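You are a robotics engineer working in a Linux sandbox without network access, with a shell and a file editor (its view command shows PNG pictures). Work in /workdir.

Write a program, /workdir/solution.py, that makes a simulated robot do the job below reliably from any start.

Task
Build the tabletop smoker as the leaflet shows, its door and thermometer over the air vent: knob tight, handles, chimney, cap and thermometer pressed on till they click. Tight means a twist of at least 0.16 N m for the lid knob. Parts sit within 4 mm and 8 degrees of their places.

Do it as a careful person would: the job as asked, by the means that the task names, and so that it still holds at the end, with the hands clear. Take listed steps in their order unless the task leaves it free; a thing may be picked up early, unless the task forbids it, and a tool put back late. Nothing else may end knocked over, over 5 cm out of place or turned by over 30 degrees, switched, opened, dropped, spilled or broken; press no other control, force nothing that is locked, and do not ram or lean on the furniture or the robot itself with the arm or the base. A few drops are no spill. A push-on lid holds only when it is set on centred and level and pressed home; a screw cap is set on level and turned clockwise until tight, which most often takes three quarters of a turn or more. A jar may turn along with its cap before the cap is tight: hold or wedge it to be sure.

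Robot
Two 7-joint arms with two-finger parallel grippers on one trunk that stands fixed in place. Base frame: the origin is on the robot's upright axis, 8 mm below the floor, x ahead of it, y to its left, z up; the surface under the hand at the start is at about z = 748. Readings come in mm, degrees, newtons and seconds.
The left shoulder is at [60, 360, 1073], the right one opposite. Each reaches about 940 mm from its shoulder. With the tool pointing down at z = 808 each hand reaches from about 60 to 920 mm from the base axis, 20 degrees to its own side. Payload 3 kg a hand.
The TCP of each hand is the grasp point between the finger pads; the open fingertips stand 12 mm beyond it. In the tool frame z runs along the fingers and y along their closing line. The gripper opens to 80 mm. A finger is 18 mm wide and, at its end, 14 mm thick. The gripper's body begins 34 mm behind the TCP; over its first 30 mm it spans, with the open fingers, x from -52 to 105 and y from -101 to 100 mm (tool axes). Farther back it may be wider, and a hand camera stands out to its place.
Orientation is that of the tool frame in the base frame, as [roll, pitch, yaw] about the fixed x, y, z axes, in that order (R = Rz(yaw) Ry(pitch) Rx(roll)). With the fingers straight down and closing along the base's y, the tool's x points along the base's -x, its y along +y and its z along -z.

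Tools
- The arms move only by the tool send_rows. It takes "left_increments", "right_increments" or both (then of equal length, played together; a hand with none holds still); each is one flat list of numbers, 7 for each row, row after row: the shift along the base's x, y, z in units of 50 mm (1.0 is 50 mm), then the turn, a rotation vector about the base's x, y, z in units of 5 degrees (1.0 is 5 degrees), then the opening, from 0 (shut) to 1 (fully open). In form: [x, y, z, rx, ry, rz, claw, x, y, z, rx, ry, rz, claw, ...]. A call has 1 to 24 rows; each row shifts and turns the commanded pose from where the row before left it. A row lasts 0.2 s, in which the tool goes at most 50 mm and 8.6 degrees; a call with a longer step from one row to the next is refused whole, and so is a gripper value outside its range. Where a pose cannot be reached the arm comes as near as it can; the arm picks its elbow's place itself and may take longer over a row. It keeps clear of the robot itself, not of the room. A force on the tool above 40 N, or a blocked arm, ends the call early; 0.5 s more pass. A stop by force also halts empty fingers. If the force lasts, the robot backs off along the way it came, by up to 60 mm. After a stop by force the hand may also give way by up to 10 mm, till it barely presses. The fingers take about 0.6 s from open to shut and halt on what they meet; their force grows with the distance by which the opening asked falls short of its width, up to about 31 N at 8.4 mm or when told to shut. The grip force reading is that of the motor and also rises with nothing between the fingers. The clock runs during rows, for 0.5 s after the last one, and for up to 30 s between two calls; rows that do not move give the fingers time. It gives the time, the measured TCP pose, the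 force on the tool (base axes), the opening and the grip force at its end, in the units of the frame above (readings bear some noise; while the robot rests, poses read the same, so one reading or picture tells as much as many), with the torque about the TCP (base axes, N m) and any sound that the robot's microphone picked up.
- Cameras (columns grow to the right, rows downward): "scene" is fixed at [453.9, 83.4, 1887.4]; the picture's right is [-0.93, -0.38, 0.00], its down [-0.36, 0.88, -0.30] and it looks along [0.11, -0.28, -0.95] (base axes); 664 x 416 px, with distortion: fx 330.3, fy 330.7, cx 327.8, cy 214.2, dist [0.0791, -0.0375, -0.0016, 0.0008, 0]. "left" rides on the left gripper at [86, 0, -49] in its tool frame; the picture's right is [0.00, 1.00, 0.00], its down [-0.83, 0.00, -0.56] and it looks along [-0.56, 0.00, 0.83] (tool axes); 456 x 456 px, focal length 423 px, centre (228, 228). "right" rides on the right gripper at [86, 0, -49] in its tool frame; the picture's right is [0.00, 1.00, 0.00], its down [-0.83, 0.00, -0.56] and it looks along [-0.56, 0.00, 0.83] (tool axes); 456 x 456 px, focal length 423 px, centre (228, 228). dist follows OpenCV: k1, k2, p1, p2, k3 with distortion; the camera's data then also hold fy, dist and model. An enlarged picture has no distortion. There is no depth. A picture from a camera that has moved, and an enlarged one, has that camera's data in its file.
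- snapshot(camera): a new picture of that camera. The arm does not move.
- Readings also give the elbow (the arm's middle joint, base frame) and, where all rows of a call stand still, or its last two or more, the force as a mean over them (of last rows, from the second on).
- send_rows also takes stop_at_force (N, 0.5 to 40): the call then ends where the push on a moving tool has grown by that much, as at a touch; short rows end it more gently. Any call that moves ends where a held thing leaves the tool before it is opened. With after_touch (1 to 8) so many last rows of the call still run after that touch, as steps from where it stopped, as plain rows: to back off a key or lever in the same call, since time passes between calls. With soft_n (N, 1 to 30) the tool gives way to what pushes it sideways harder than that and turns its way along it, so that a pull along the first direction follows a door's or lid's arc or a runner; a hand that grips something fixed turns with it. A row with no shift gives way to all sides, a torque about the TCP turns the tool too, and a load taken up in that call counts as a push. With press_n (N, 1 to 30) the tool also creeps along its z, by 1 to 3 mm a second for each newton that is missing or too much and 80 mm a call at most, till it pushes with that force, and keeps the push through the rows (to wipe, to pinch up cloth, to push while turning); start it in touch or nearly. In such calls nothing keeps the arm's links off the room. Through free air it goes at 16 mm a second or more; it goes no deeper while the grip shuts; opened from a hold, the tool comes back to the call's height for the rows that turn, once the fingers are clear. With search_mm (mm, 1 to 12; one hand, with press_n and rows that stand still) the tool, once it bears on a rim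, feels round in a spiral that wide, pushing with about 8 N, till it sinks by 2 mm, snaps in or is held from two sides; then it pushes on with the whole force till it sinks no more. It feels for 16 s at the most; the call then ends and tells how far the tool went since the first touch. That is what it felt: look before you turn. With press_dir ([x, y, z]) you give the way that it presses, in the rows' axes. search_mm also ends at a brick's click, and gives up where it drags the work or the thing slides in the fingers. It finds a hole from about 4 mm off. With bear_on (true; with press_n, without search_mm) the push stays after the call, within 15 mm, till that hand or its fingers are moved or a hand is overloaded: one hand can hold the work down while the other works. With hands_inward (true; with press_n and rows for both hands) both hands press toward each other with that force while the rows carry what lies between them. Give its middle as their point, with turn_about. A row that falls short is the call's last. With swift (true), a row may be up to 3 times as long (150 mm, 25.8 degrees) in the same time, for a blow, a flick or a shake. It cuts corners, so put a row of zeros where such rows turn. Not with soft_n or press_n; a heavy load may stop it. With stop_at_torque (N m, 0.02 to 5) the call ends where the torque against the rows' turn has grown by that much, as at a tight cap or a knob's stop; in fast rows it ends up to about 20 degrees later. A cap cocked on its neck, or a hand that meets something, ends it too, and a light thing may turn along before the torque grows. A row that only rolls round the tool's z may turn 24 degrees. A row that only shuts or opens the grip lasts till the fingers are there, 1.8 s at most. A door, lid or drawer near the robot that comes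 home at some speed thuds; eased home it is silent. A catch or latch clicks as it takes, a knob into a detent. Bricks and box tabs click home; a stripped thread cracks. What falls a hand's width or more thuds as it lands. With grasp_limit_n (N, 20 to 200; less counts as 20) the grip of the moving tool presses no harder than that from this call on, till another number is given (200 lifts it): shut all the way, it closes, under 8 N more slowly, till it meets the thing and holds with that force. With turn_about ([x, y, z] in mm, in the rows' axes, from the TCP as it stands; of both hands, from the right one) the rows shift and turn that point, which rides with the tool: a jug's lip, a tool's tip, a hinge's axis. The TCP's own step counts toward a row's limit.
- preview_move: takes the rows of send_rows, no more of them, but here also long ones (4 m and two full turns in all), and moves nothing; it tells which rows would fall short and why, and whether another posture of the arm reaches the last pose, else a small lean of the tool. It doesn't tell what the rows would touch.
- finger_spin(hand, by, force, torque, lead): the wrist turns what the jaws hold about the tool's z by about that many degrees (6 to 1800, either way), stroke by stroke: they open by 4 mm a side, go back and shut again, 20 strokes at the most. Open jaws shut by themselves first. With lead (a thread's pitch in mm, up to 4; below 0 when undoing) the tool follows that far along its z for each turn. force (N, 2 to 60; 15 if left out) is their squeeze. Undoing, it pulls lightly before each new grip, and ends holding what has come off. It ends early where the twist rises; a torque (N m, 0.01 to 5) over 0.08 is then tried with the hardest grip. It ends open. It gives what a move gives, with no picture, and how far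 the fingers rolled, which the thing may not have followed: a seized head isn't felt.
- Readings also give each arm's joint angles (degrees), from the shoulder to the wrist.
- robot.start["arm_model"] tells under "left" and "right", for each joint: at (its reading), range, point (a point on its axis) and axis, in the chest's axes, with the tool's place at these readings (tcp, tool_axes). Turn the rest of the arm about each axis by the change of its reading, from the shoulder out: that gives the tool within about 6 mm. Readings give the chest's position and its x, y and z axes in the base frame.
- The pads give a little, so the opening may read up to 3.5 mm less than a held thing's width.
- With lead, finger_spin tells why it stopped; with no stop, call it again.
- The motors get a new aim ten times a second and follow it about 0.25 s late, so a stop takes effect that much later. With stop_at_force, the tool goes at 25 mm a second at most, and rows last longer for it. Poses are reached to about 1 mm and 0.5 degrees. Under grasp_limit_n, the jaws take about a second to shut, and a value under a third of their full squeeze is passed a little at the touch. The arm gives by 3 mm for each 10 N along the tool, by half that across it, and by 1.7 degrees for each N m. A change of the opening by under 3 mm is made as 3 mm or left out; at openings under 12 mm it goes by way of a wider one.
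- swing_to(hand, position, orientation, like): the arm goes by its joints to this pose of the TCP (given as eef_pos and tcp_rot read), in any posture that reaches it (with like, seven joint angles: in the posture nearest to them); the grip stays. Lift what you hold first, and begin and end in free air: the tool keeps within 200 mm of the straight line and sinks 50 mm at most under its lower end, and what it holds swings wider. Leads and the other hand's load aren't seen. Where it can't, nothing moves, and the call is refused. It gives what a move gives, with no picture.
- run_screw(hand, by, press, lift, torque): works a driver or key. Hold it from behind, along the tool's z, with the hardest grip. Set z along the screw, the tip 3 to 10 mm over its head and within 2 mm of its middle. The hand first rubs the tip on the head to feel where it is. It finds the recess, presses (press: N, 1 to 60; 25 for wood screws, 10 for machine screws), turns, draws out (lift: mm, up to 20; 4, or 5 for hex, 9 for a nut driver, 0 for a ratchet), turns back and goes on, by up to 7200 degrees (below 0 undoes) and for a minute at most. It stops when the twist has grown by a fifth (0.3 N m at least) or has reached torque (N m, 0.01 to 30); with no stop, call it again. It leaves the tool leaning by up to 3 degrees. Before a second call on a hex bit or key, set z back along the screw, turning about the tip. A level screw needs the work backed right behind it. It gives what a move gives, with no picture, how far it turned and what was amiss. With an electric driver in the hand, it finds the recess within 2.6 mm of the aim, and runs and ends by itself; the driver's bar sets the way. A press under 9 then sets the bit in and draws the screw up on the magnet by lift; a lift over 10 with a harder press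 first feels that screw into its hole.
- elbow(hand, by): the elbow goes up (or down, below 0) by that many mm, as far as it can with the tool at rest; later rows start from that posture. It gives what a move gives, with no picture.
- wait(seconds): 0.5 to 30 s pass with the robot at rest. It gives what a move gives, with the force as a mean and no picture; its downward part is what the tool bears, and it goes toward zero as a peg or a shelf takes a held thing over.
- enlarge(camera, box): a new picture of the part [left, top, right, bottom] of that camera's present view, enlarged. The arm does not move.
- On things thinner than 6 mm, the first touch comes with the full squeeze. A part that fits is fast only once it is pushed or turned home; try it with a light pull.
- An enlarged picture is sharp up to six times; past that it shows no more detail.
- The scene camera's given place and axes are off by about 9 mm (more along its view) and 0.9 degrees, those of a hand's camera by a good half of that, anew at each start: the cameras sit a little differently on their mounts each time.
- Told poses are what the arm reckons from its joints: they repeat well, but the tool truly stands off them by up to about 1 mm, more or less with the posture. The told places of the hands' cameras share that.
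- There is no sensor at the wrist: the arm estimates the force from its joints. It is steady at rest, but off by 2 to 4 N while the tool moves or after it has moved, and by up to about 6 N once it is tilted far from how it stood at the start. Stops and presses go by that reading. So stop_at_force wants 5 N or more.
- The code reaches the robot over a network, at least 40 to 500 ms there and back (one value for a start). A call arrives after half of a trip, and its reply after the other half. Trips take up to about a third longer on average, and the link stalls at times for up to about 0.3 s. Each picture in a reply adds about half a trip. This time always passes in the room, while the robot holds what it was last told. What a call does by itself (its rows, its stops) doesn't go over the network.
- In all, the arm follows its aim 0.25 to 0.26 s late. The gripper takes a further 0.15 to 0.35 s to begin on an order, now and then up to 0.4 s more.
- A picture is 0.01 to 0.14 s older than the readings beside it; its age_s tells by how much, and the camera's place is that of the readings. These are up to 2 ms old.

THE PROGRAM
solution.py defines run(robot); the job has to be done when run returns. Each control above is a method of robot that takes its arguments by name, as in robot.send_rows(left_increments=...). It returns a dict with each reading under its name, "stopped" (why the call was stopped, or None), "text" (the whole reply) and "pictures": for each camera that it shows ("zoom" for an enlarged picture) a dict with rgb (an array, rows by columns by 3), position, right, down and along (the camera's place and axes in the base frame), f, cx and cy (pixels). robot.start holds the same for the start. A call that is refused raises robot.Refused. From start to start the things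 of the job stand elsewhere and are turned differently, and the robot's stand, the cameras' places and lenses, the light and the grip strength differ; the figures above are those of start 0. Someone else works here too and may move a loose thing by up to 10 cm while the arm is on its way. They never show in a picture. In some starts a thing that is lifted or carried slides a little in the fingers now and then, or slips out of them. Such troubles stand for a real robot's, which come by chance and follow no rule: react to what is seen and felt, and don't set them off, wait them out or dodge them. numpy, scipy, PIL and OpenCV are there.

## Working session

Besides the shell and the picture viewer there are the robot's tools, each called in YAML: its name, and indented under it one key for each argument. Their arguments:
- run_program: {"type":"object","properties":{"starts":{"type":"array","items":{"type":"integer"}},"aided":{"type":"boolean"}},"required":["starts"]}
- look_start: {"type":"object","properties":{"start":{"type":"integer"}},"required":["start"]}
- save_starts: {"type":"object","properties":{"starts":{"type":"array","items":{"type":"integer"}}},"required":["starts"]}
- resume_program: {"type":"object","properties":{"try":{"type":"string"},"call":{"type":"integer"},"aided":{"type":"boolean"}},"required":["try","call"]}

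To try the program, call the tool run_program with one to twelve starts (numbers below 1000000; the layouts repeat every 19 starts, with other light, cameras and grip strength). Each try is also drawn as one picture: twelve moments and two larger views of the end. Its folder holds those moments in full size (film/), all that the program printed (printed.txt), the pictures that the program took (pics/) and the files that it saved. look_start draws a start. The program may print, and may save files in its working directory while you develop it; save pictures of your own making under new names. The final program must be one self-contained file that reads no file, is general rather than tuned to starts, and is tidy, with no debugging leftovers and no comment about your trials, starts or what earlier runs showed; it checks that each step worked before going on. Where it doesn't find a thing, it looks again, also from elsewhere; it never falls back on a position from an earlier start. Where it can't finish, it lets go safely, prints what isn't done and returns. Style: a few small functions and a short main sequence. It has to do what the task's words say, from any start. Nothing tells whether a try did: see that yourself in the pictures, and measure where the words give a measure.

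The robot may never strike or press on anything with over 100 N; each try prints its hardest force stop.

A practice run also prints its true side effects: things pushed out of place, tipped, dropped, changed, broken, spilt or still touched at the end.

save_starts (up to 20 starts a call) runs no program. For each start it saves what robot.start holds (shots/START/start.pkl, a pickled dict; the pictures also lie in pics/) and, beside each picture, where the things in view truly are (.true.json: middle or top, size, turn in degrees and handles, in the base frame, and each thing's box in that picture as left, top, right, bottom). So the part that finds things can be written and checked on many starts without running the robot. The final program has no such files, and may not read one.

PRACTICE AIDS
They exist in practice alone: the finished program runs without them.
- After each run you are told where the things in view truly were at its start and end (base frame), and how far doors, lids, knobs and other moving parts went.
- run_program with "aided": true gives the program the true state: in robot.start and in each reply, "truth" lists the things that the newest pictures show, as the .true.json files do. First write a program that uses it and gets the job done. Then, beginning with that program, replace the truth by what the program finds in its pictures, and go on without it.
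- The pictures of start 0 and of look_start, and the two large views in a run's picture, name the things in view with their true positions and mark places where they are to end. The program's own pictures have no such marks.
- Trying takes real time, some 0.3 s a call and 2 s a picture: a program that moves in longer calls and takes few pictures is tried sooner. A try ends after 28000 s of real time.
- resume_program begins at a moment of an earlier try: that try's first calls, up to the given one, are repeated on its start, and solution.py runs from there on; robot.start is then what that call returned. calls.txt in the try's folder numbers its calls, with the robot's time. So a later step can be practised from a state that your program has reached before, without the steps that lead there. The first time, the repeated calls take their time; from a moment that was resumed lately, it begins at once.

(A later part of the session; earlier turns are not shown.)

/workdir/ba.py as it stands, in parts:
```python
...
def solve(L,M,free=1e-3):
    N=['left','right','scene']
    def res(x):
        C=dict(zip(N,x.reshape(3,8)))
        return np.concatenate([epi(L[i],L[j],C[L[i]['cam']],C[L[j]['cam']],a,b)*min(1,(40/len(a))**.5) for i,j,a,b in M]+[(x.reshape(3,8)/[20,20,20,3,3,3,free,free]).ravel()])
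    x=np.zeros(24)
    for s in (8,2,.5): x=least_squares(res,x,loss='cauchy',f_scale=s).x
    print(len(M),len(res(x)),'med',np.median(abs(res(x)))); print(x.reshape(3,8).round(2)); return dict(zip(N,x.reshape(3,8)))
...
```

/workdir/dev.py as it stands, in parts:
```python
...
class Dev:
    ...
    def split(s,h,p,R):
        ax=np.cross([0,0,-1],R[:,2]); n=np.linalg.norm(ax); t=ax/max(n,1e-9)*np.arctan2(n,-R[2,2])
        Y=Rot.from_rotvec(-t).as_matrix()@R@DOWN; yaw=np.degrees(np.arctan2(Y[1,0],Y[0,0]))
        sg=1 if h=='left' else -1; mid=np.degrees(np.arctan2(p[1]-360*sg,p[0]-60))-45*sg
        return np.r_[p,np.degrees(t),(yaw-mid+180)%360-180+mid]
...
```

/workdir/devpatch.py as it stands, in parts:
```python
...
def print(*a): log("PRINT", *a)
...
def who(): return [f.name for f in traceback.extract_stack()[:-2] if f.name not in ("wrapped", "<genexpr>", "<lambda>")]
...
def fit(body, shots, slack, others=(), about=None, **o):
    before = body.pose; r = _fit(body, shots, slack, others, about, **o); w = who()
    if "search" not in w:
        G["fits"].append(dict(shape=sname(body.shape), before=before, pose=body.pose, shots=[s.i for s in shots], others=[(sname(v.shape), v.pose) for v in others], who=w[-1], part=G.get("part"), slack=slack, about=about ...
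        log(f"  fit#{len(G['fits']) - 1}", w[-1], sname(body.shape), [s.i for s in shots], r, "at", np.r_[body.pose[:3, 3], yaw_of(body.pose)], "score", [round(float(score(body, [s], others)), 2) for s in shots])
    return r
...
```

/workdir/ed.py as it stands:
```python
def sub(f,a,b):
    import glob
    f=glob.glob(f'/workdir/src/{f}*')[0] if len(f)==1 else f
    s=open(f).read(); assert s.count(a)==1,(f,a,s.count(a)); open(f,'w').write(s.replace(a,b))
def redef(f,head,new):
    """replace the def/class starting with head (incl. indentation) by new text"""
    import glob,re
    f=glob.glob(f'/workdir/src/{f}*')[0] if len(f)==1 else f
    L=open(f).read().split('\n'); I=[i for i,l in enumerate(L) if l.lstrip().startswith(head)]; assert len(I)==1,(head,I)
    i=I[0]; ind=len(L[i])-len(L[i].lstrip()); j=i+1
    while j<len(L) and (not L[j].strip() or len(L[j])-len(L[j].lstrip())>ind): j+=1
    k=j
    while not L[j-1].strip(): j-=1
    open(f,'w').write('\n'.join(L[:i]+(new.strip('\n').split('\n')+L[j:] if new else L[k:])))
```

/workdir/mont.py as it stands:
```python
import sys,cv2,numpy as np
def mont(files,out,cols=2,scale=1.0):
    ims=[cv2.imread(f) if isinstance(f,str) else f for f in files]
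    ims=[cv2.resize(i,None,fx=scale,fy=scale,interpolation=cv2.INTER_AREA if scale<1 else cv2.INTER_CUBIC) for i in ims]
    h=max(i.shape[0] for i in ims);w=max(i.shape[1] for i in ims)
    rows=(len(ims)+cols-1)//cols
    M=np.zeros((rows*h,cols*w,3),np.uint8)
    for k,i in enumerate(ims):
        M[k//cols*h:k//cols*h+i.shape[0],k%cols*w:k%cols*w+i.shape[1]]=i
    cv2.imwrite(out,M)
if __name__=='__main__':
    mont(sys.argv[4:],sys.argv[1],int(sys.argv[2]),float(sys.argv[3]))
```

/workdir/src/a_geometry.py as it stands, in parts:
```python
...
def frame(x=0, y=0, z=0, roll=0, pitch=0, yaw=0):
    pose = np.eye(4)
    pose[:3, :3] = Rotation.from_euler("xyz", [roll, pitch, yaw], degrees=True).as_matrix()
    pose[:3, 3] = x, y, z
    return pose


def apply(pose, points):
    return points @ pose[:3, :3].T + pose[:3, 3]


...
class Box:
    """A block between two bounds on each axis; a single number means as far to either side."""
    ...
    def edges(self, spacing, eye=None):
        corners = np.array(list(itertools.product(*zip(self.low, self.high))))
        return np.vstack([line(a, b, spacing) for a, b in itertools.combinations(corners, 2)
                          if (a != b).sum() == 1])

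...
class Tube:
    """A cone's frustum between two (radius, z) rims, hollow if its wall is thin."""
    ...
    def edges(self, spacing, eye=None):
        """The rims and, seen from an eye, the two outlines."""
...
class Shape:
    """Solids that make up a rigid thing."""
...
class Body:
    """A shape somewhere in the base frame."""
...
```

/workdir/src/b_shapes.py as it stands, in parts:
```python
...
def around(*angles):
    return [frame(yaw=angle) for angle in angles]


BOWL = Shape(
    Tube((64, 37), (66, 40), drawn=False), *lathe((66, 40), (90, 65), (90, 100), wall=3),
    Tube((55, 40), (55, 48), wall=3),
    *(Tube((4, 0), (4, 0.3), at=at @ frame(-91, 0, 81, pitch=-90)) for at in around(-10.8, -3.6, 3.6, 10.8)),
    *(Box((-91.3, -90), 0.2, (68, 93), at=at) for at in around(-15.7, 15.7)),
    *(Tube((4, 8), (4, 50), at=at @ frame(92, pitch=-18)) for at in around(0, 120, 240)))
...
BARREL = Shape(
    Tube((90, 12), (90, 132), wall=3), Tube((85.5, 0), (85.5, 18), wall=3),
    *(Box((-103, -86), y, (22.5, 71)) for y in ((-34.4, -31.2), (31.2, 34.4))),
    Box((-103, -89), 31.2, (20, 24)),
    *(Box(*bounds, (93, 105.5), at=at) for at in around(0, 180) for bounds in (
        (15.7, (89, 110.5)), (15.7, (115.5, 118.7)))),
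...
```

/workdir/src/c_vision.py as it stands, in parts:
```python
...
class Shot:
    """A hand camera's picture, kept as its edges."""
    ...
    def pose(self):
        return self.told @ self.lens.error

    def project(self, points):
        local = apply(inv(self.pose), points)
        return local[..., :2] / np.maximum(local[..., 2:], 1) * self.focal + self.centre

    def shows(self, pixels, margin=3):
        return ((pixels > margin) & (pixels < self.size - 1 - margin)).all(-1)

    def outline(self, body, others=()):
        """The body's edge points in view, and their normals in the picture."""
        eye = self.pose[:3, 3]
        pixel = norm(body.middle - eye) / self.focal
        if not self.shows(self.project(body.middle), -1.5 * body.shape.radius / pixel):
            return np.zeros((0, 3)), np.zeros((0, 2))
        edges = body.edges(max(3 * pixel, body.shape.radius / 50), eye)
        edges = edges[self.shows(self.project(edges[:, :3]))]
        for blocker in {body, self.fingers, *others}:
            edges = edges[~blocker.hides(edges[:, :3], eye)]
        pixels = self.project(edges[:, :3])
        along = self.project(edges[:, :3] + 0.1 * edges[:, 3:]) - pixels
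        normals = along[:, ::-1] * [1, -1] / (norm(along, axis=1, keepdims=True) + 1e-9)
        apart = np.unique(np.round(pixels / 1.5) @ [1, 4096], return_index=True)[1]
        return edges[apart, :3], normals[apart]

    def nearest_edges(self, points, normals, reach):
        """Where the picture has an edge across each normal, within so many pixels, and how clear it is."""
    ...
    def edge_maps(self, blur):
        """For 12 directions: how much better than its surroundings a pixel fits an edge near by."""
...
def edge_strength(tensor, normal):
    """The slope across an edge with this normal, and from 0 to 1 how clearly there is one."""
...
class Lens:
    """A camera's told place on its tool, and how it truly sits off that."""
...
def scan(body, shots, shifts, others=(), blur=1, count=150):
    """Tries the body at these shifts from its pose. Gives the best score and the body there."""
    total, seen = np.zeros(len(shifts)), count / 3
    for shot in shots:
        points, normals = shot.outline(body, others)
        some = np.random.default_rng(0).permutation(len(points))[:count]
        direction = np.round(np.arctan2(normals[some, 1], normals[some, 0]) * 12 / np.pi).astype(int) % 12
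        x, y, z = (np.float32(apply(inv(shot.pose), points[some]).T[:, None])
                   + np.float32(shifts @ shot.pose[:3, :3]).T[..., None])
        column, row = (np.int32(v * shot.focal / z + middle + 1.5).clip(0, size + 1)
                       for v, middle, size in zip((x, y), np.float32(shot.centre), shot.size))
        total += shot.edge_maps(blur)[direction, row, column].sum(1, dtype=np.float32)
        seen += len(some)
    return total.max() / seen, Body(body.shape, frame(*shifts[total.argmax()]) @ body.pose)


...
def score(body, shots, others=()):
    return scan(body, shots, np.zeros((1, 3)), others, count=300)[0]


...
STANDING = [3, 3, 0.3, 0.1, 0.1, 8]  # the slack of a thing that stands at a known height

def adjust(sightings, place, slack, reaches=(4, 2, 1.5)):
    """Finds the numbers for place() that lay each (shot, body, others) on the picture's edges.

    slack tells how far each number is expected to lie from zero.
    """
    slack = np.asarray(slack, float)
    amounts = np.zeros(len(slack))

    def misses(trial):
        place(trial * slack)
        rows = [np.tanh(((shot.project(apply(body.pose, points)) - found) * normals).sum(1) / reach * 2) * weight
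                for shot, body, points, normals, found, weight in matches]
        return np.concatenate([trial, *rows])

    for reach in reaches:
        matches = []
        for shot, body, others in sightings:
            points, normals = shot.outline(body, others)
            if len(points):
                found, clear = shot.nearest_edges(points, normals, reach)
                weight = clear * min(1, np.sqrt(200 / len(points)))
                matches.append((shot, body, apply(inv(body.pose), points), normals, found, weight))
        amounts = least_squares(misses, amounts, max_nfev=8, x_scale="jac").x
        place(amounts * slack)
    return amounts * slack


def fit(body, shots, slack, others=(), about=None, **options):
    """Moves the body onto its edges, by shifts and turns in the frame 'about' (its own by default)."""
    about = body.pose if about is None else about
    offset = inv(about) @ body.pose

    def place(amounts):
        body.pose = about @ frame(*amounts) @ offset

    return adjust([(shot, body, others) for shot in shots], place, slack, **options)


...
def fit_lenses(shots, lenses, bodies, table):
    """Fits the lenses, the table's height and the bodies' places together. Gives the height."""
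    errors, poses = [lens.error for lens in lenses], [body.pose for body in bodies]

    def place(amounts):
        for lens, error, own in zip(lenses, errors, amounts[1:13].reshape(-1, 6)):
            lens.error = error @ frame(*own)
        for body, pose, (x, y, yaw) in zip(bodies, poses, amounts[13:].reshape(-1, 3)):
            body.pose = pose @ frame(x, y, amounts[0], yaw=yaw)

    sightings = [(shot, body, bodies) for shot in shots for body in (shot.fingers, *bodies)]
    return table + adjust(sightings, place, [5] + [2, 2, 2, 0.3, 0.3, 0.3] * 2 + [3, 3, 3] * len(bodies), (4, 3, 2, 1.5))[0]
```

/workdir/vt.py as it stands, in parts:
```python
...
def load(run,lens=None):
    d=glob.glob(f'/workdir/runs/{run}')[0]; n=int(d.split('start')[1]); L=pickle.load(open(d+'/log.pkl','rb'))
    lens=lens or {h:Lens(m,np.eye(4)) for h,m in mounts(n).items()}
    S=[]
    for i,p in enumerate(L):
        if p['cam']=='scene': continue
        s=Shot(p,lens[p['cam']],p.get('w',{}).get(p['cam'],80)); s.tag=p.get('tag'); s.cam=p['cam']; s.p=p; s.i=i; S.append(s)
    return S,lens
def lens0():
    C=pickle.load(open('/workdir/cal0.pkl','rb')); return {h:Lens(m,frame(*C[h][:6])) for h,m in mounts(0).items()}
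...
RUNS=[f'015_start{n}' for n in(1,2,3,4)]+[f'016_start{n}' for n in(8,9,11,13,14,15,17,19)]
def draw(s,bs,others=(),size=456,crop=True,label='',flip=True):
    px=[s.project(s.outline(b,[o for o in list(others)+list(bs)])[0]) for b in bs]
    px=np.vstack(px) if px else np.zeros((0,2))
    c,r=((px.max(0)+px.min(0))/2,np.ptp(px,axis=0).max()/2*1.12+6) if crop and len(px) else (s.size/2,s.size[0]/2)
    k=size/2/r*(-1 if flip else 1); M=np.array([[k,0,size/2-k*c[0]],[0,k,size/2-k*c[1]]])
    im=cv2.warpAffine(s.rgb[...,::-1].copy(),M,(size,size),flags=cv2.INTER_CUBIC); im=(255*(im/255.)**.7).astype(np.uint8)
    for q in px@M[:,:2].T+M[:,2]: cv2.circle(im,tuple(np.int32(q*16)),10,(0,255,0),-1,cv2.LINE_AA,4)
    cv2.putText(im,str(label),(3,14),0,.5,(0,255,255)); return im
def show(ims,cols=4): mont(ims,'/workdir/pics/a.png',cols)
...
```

```bash
cd /workdir && cat >> vt.py <<'E'
def dev(run):
    """shots (each with the lens of its time; survey shots get the final one) and fits of a dev run"""
    D=pickle.load(open(glob.glob(f'/workdir/runs/{run}')[0]+'/dev.pkl','rb'))
    class Lazy(dict):
        def __missing__(S,i):
            p=D['shots'][i]; e=p if i>=14 or p['things'] else next((q for q in D['shots'][14:] if q['cam']==p['cam']),None)
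            e=e['error'] if e else list(D['states'].values())[0]['lens'][p['cam']=='right'][1]
            s=Shot(p,Lens(p['mount'],e),p['opening']); s.p=p; s.i=i; s.tag=p['tag']; s.cam=p['cam']; s.things={k:Body(globals()[n],P) for k,(n,P) in p['things'].items()}; S[i]=s; return s
    return Lazy(),D
def B(pairs): return [Body(globals()[n],P) for n,P in pairs if n in globals()]
E
cat > sf.py <<'E'
"""sf.py RUN "[fit idx]" cols size [full] [last] : overlays of logged fits"""
from vt import *
ims=[]
for spec in sys.argv[1].split(';'):
    r,idx=spec.split(':'); S,D=dev(r)
    for k in eval(idx):
        f=D['fits'][k]; b=Body(globals()[f['shape']],f['pose'])
        for i in f['shots'][-1 if 'last' in sys.argv else 0:]: ims.append(draw(S[i],[b],B(f['others']),int(sys.argv[3]),'full' not in sys.argv,f"{r.split('start')[1]} #{k} s{i} {f['who']} {f['shape']}"))
show(ims,int(sys.argv[2]))
E
grep -v "   \. " runs/017_start3/out.txt | cut -c1-170 | sed -n '1p;22,50p'
```

```text
100|46   survey table 736.1 lens [array([-2.8,  1.6, -2.4, -0.2,  0.2,  0.2]), array([ 4.6, -1.6,  6.8, -0.5,  0.4,  0.2])] missing set()
225|95   fit#12 locate CHUNK [21] [ 0.5 -0.1 -0.   0.   0.   0. ] at [522.5  14.4 736.1   2.1] score [0.42]
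231|98   fit#13 locate CHUNK [21, 22] [ 0.2  0.3 -0.   0.   0.1  0.4] at [522.2  14.2 736.    2.5] score [0.42, 0.4]
249|108   fit#14 line_up CHUNK [23] [-0.2 -0.2  0.5  0.2 -0.8  0. ] at [733.7  57.1 829.9  16.2] score [0.36]
249|108   fit#15 line_up CHUNK [23] [ 0.  -0.1 -0.3  0.2 -0.6  0. ] at [733.7  57.  829.7  16.2] score [0.36]
249|108   fit#16 line_up BASKET [20, 23] [-0.5  0.1 -0.7  0.   0.1  0.8] at [733.4  58.6 775.7  17.1] score [0.28, 0.3]
261|117   fit#17 line_up CHUNK [24] [ 0.  -0.  -0.2 -0.8 -0.6 -0.1] at [733.8  58.7 805.3  17.2] score [0.35]
261|117   fit#18 line_up CHUNK [24] [ 0.4 -0.  -0.6 -0.8 -0.5 -0. ] at [733.8  58.6 805.2  17.2] score [0.35]
261|117   fit#19 line_up BASKET [20, 24] [-0. -0. -0.  0.  0. -0.] at [733.4  58.5 775.6  17.1] score [0.29, 0.33]
266|119   insert IN chunk [ 0.1 -0.2  1.  -0.1 -0.  -0.3]
274|124   fit#20 locate CHUNK [25] [ 0.2 -0.6  0.1 -0.   0.  -1.9] at [732.8  60.5 778.7  15.2] score [0.34]
274|124   fit#21 locate BASKET [25] [ 0.1  0.2  0.   0.  -0.   0. ] at [733.4  58.8 775.6  17.1] score [0.3]
274|124   is_seated True [-0.1  1.9  0.1 -0.   0.  -1.9]
274|124 == barrel real 403 cpu 144
274|124   is_seated False [  89.7  262.9  -88.5    0.    -0.2 -158.8]
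274|124   choose_grasp left grip 0 tilt 0 j3 31.9
280|127   fit#22 locate BOWL [26] [ 0.1  0.8 -0.  -0.   0.   4. ] at [732.6  58.1 736.   22.4] score [0.32]
287|130   fit#23 locate BARREL [27] [ 0.4 -0.1 -0.1 -0.1 -0.  -0.1] at [ 733.9  334.9  735.5 -140.5] score [0.33]
293|133   fit#24 locate BARREL [27, 28] [ 0.   0.5 -0.1 -0.1 -0.  -0. ] at [ 733.7  335.   735.4 -140.5] score [0.3, 0.01]
296|134 PRINT barrel: the barrel is not where it was expected
396|180   is_seated False [  52.9  260.9  -87.9   -0.2   -0.  -161.7]
396|180   choose_grasp left grip 35 tilt 0 j3 0.5
438|187   fit#25 locate BOWL [43] [-0.1  0.7 -0.  -0.  -0.  -4.6] at [732.8  58.2 736.   17.8] score [0.31]
446|190   fit#26 locate BARREL [44] [ 0.  -0.3 -0.5 -0.   0.1 -0.9] at [ 681.7  318.6  735.4 -140.2] score [0.3]
452|193   fit#27 locate BARREL [44, 45] [-0.1  0.  -0.1  0.   0.1  0. ] at [ 681.8  318.7  735.4 -140.1] score [0.32, 0.31]
475|206   fit#28 line_up BARREL [46] [ 0.9 -0.3 -1.3 -1.3 -0.2  0.1] at [730.7  61.9 847.7  18. ] score [0.31]
475|206   fit#29 line_up BARREL [46] [-0.5 -0.3  0.7 -1.3 -0.2  0.1] at [730.6  61.8 847.8  18. ] score [0.31]
475|206   fit#30 line_up BOWL [43, 46] [-0.6 -0.2 -0.6 -0.   0.  -0.6] at [732.3  57.8 735.4  17.2] score [0.25, 0.35]
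495|212   insert IN barrel [-5.3 -6.7  7.9 -7.6 -3.  -2.6]
503|217   fit#31 locate BARREL [47] [0.5 0.8 0.2 0.  0.  0.7] at [733.3  59.3 823.6  17.9] score [0.07]
```

```bash
cd /workdir && awk -F'|' '$1>=452 && $1<=503' runs/017_start3/out.txt | cut -c1-330; awk -F'|' '$1>=331 && $1<=340' runs/017_start0/out.txt | grep "  \. " | cut -c1-330;  python3 sf.py "017_start0:[4,22,26,32,33,36,52,54];017_start3:[24,28,30,31]" 4 400 last
```

```text
452|193   fit#27 locate BARREL [44, 45] [-0.1  0.  -0.1  0.   0.1  0. ] at [ 681.8  318.7  735.4 -140.1] score [0.32, 0.31]
458|197    . reach/feel/follow l {'stop_at_force': 6} [725.7 241.8 862.4] F [-0.8 -0.9 -0.6] Tz 0.22 w 20.3
464|201    . take/jaws/stay l {} [725.6 242.  862. ] F [-0.9 -0.7  0. ] Tz 0.21 w 4.1
475|206   fit#28 line_up BARREL [46] [ 0.9 -0.3 -1.3 -1.3 -0.2  0.1] at [730.7  61.9 847.7  18. ] score [0.31]
475|206   fit#29 line_up BARREL [46] [-0.5 -0.3  0.7 -1.3 -0.2  0.1] at [730.6  61.8 847.8  18. ] score [0.31]
475|206   fit#30 line_up BOWL [43, 46] [-0.6 -0.2 -0.6 -0.   0.  -0.6] at [732.3  57.8 735.4  17.2] score [0.25, 0.35]
482|210    . insert/feel/follow l {'stop_at_force': 6} [721.8 146.7 959.7] F [-0.8 -1.3 -4.8] Tz 0.06 w 4.1 stopped in row 8 
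484|211    . insert/feel/follow l {'stop_at_force': 6} [721.2 146.3 959.8] F [-0.6 -0.1 -4.4] Tz 0.1 w 4.1 stopped in row 3 
495|212    . bring/insert/stay l {'press_n': 8, 'search_mm': 4} [712.2 152.  944.2] F [-0.4 -2.8 -4. ] Tz 0.19 w 4.1 the left tool went since the first touch: [-9.5, 5.9, -15.1] stopped in row 4 (left hand): it sank and bears again, or is held from two sides; the commanded pose is now the measured one
495|212   insert IN barrel [-5.3 -6.7  7.9 -7.6 -3.  -2.6]
497|213    . let_go/jaws/stay l {} [712.8 151.8 944.4] F [-1.  -1.4 -0.9] Tz 0.1 w 18.0
503|217   fit#31 locate BARREL [47] [0.5 0.8 0.2 0.  0.  0.7] at [733.3  59.3 823.6  17.9] score [0.07]
503|217 PRINT barrel: the barrel is not where it was expected
336|185    . insert/feel/follow r {'stop_at_force': 6} [ 564.1 -239.5  978.6] F [0.3 0.1 0.2] Tz 0.1 w 23.4 stopped in row 5 
337|186    . insert/feel/follow r {'stop_at_force': 6} [ 564.4 -239.3  978.6] F [ 1.9 -0.8  0.6] Tz 0.12 w 23.4 stopped in row 2 
```

View /workdir/pics/a.png

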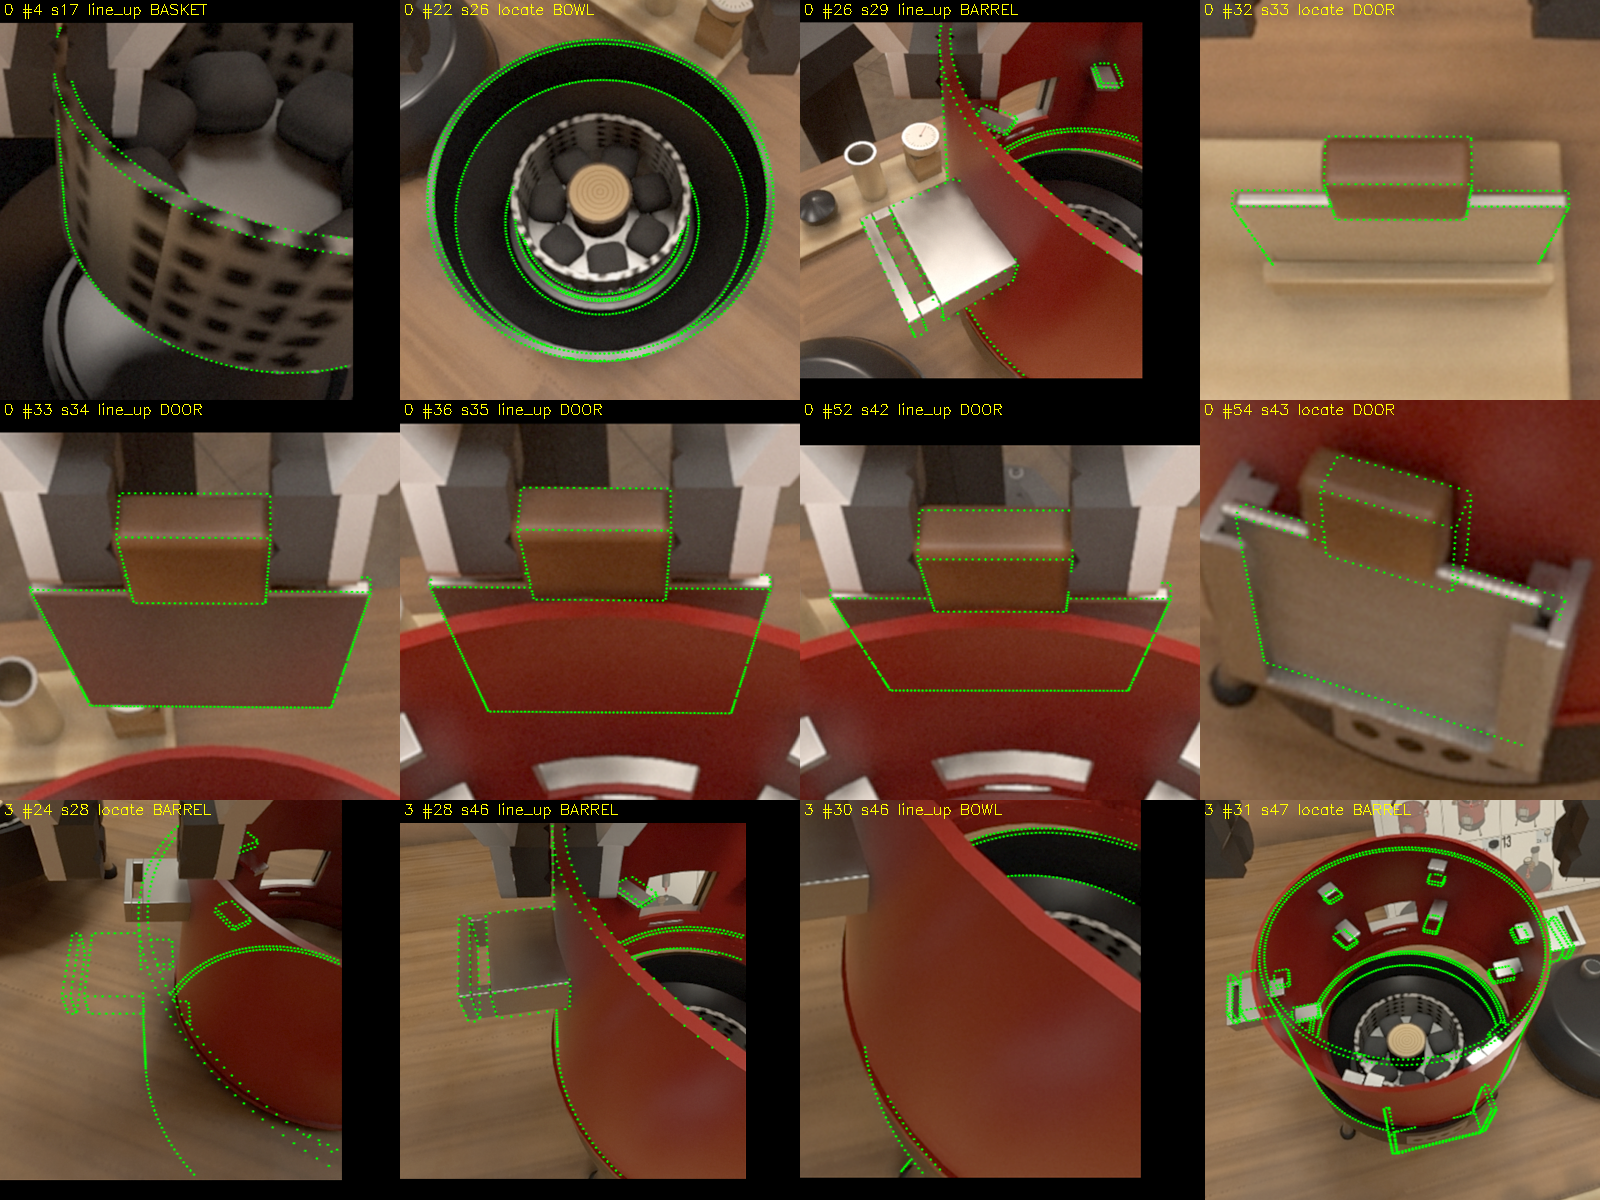

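```bash
cd /workdir && python3 - <<'E'
from ed import *
redef('c','def adjust','''
def adjust(sightings, place, slack):
    """Finds the numbers for place() that lay each (shot, body, others) on the picture's edges.

    slack tells how far each number is expected to lie from zero.
    """
    def misses(trial):
        place(trial * slack)
        return np.concatenate([((shot.project(apply(body.pose, points)) - found) * normals).sum(1)
                               for shot, body, points, normals, found in matches])

    amounts, unit = np.zeros(len(slack)), np.eye(len(slack))
    for reach in (4, 3, 2, 1.5):
        matches, weights = [], []
        for shot, body, others in sightings:
            points, normals = shot.outline(body, others)
            if len(points):
                pixels = reach * shot.closeness(body)
                found, clear = shot.nearest_edges(points, normals, pixels)
                matches.append((shot, body, apply(inv(body.pose), points), normals * 2 / pixels, found))
                weights.extend(clear * min(1, np.sqrt(200 / len(points))))
        if not matches:
            break
        miss, step = misses(amounts), 0 * amounts
        slopes = np.transpose([(misses(amounts + 0.01 * way) - miss) / 0.01 for way in unit])
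        for _ in range(8):
            trusted = slopes.T * (weights / (1 + (miss + slopes @ step) ** 2)) ** 2
            step = -np.linalg.solve(trusted @ slopes + unit, trusted @ miss + amounts)
        amounts += step
        place(amounts * slack)
    return amounts * slack
''')
sub('c',"def fit(body, shots, slack, others=(), about=None, **options):","def fit(body, shots, slack, others=(), about=None):")
sub('c',"place, slack, **options)","place, slack)")
sub('c',"[3, 3, 3] * len(bodies), (4, 3, 2, 1.5))[0]","[3, 3, 3] * len(bodies))[0]")
sub('c','''    def outline(self''','''    def closeness(self, body):
        """By how much a near body's edges may stray by more pixels than a far one's."""
        return np.clip(250 / norm(body.middle - self.pose[:3, 3]), 1, 2)

    def outline(self''')
sub('c',"shot.edge_maps(blur)[direction","shot.edge_maps(round(blur * shot.closeness(body)))[direction")
E
cat > t6.py <<'E'
from vt import *
ims=[]
A,l=load('010_start0',lens0())
P=frame(647,-296.7,748.4,yaw=-29)
def zoom(s,bs,P,c,r,size=520):
    im=draw(s,bs,size=456*4,crop=False); q=(456-s.project(apply(P,np.array(c,float))))*4; k=r*4*s.focal/norm(apply(P,np.array(c,float))-s.pose[:3,3])
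    M=np.array([[size/2/k,0,size/2-q[0]*size/2/k],[0,size/2/k,size/2-q[1]*size/2/k]]); return cv2.warpAffine(im,M,(size,size))
s=A[3]; bo=Body(BOWL,P); ba=Body(BARREL,P@frame(z=88)); fit(ba,[s],STANDING); fit(bo,[s],STANDING,[ba])
ims.append(zoom(s,[bo,ba],P,(-95,0,115),62))
S,D=dev('017_start0')
f=D['fits'][-1]; s=S[43]; ba=s.things['barrel']; ims.append(zoom(s,[Body(BOWL,P),ba],ba.pose,(-95,0,35),55))
for i in (27,30,31):
    s=S[i]; ba=s.things['barrel']; ims.append(zoom(s,[ba],ba.pose,(-95,0,45),55))
S,D=dev('017_start3'); s=S[44]; ba=Body(BARREL,D['fits'][26]['pose']@frame(yaw=180)); ims.append(zoom(s,[ba],ba.pose,(-95,0,45),55))
show(ims,3)
E
python3 t6.py; sed -n '/^def zoom/,/return cv2/p' t6.py >> vt.py
```

```text
(no output)
```

View /workdir/pics/a.png

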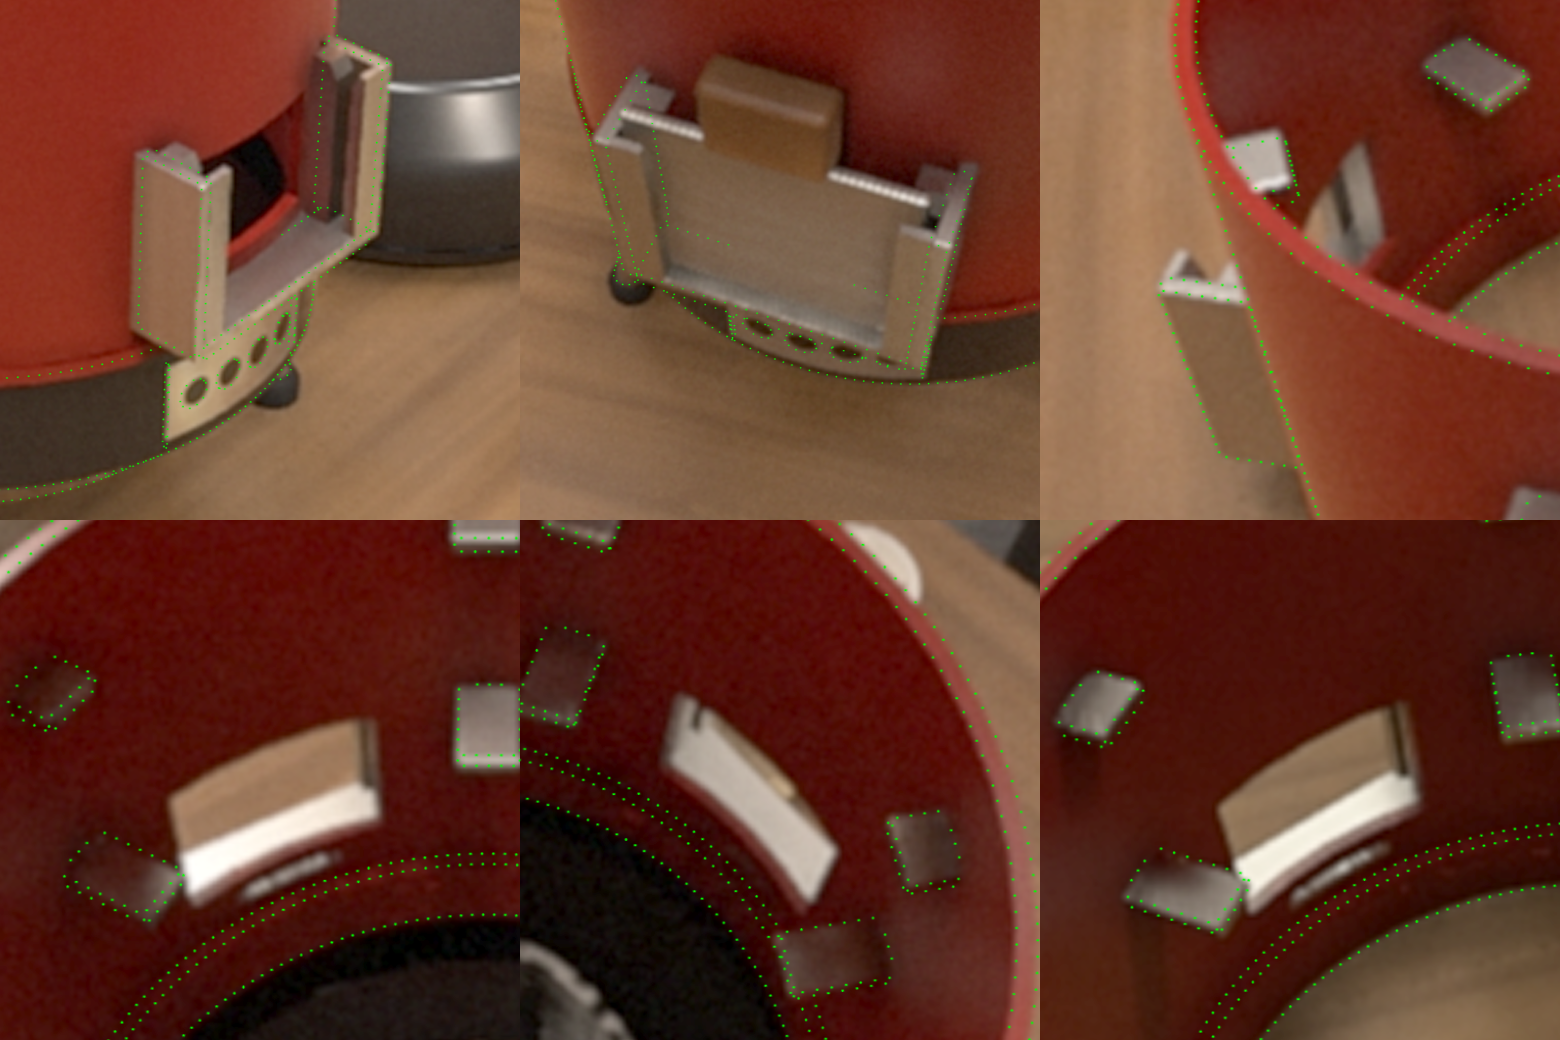

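```bash
cd /workdir && cat > tune.py <<'E'
from vt import *
from multiprocessing import Pool
cv2.setNumThreads(1)
def quality(shape,groups):
    t=n=0
    for shots,pose,others,slack in groups:
        b=Body(shape,pose)
        for s in shots:
            P,N=s.outline(b,others)
            if len(P):
                q=np.float32(s.project(P))[:,None]; sl,cl=edge_strength(cv2.remap(s.tensor,q,None,cv2.INTER_CUBIC)[:,0],N); t+=(np.sqrt(sl)*cl).sum(); n+=len(P)
    return t/n
def _q(p): return quality(J['build'](**p),J['groups'])
def _f(i):
    shots,pose,others,slack=J['groups'][i]; b=Body(J['shape'],pose); fit(b,shots,slack,others); return b.pose
J={}
def tune(build,p,groups,steps=(1,.4),n=2):
    J['build']=build; J['groups']=groups
    for st in steps:
        J['shape']=build(**p)
        with Pool(2) as pool: P=pool.map(_f,range(len(groups)))
        J['groups']=groups=[(g[0],q,g[2],g[3]) for g,q in zip(groups,P)]
        with Pool(2) as pool:
            for k in p:
                V=p[k]+st*np.arange(-n,n+1); Q=np.array(pool.map(_q,[{**p,k:v} for v in V])); i=Q.argmax()
                p[k]=round(float(V[i]+(st*.5*(Q[i+1]-Q[i-1])/(2*Q[i]-Q[i-1]-Q[i+1]+1e-9) if 0<i<2*n else 0)),2)
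        print(round(Q.max(),3),p,flush=True)
    return groups
def logged(runs,shape,who=None,least=.18,most=99):
    out=[]
    for d in sorted(sum((glob.glob(f'/workdir/runs/{r}') for r in runs),[])):
        S,D=dev(d.split('/')[-1]); got={}
        for f in D['fits']:
            if f['shape']==shape and (who is None or who(f)):
                shots=[S[i] for i in f['shots']]; o=B(f['others']); o=[x for x in o if x.shape is not globals()[shape] or norm(x.pose-f['pose'])>10]
                if score(Body(globals()[shape],f['pose']),shots[-1:],o)>least: got[f['shots'][0]]=(shots,f['pose'],o,f['slack'])
        out+=list(got.values())[:most]
    print(shape,len(out),'groups'); return out
E
cat > t7.py <<'E'
from tune import *
def build(top,wa,w0,w1,sill,ftop,fx,fy,lip,bz0,bz1,bx,s0,s1,s2,low,spr,spt,t0,t1):
    return Shape(Tube((90, low), (90, top), wall=3), Tube((spr, 0), (spr, spt), wall=3),
    *(Box((-86.9,-86.8),.1,(w0,w1),at=at) for at in around(-wa,wa)),
    *(Box((-86.6,-86.5),wa*.506,(z,z+.1),at=at) for at in around(-wa/1.5,0,wa/1.5) for z in (w0,w1)),
    *(Box((fx, -86), y, (sill, ftop)) for y in ((-fy, -31.2), (31.2, fy))),
    *(Box((fx, fx+2), y, (sill, ftop)) for y in ((-fy, -lip), (lip, fy))),
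    Box((fx, -86), fy, (sill, 24)),
    *(Box(*bounds, (bz0, bz1), at=at) for at in around(0, 180) for bounds in ((bx, (89, s0)), (bx, (s1, s2)))),
    *(Box((inner, 87), 6, (z - 3, z), at=at) for at in around(*range(30, 360, 60)) for inner, z in ((78, t0), (68, t1))))
G=logged(['017_start0'],'BARREL',lambda f:f['who']=='locate')
C=pickle.load(open('ref.pkl','rb'))
for r in RUNS[::2]:
    A,l=load(r)
    for h in l: l[h].error=C[r]['err'][h]
    b=Body(BARREL,C[r]['W']['barrel']); near=sorted([s for s in A if s.shows(s.project(b.middle),90)],key=lambda s:norm(s.pose[:3,3]-b.middle))[:4]
    G.append((near,b.pose,[],STANDING))
p=dict(top=132,wa=15,w0=30,w1=60,sill=21.5,ftop=71,fx=-103,fy=34.4,lip=24,bz0=93,bz1=105.5,bx=15.7,s0=110.5,s1=115.5,s2=118.7,low=12,spr=85.5,spt=18,t0=112,t1=68)
G=tune(build,p,G,(1.2,.5))
show([draw(s,[Body(build(**p),g[1])],g[2],520) for g in G[:2]+G[4:7] for s in g[0][:2]][:6],3)
E
export OMP_NUM_THREADS=1 OPENBLAS_NUM_THREADS=1; time python3 t7.py
```

```text
BARREL 4 groups
2.671 {'top': 131.86, 'wa': 14.58, 'w0': 32.4, 'w1': 62.4, 'sill': 22.31, 'ftop': 70.79, 'fx': -102.7, 'fy': 34.37, 'lip': 24.97, 'bz0': 94.53, 'bz1': 105.86, 'bx': 15.78, 's0': 110.52, 's1': 115.54, 's2': 118.96, 'low': 9.6, 'spr': 87.9, 'spt': 18.69, 't0': 112.27, 't1': 66.89}
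2.766 {'top': 131.83, 'wa': 14.63, 'w0': 33.4, 'w1': 63.4, 'sill': 22.39, 'ftop': 69.79, 'fx': -102.62, 'fy': 34.42, 'lip': 24.88, 'bz0': 94.58, 'bz1': 105.75, 'bx': 15.91, 's0': 110.52, 's1': 115.63, 's2': 118.98, 'low': 8.6, 'spr': 87.53, 'spt': 19.28, 't0': 111.76, 't1': 66.56}
real	0m59.909s
user	1m35.705s
sys	0m0.515s
```

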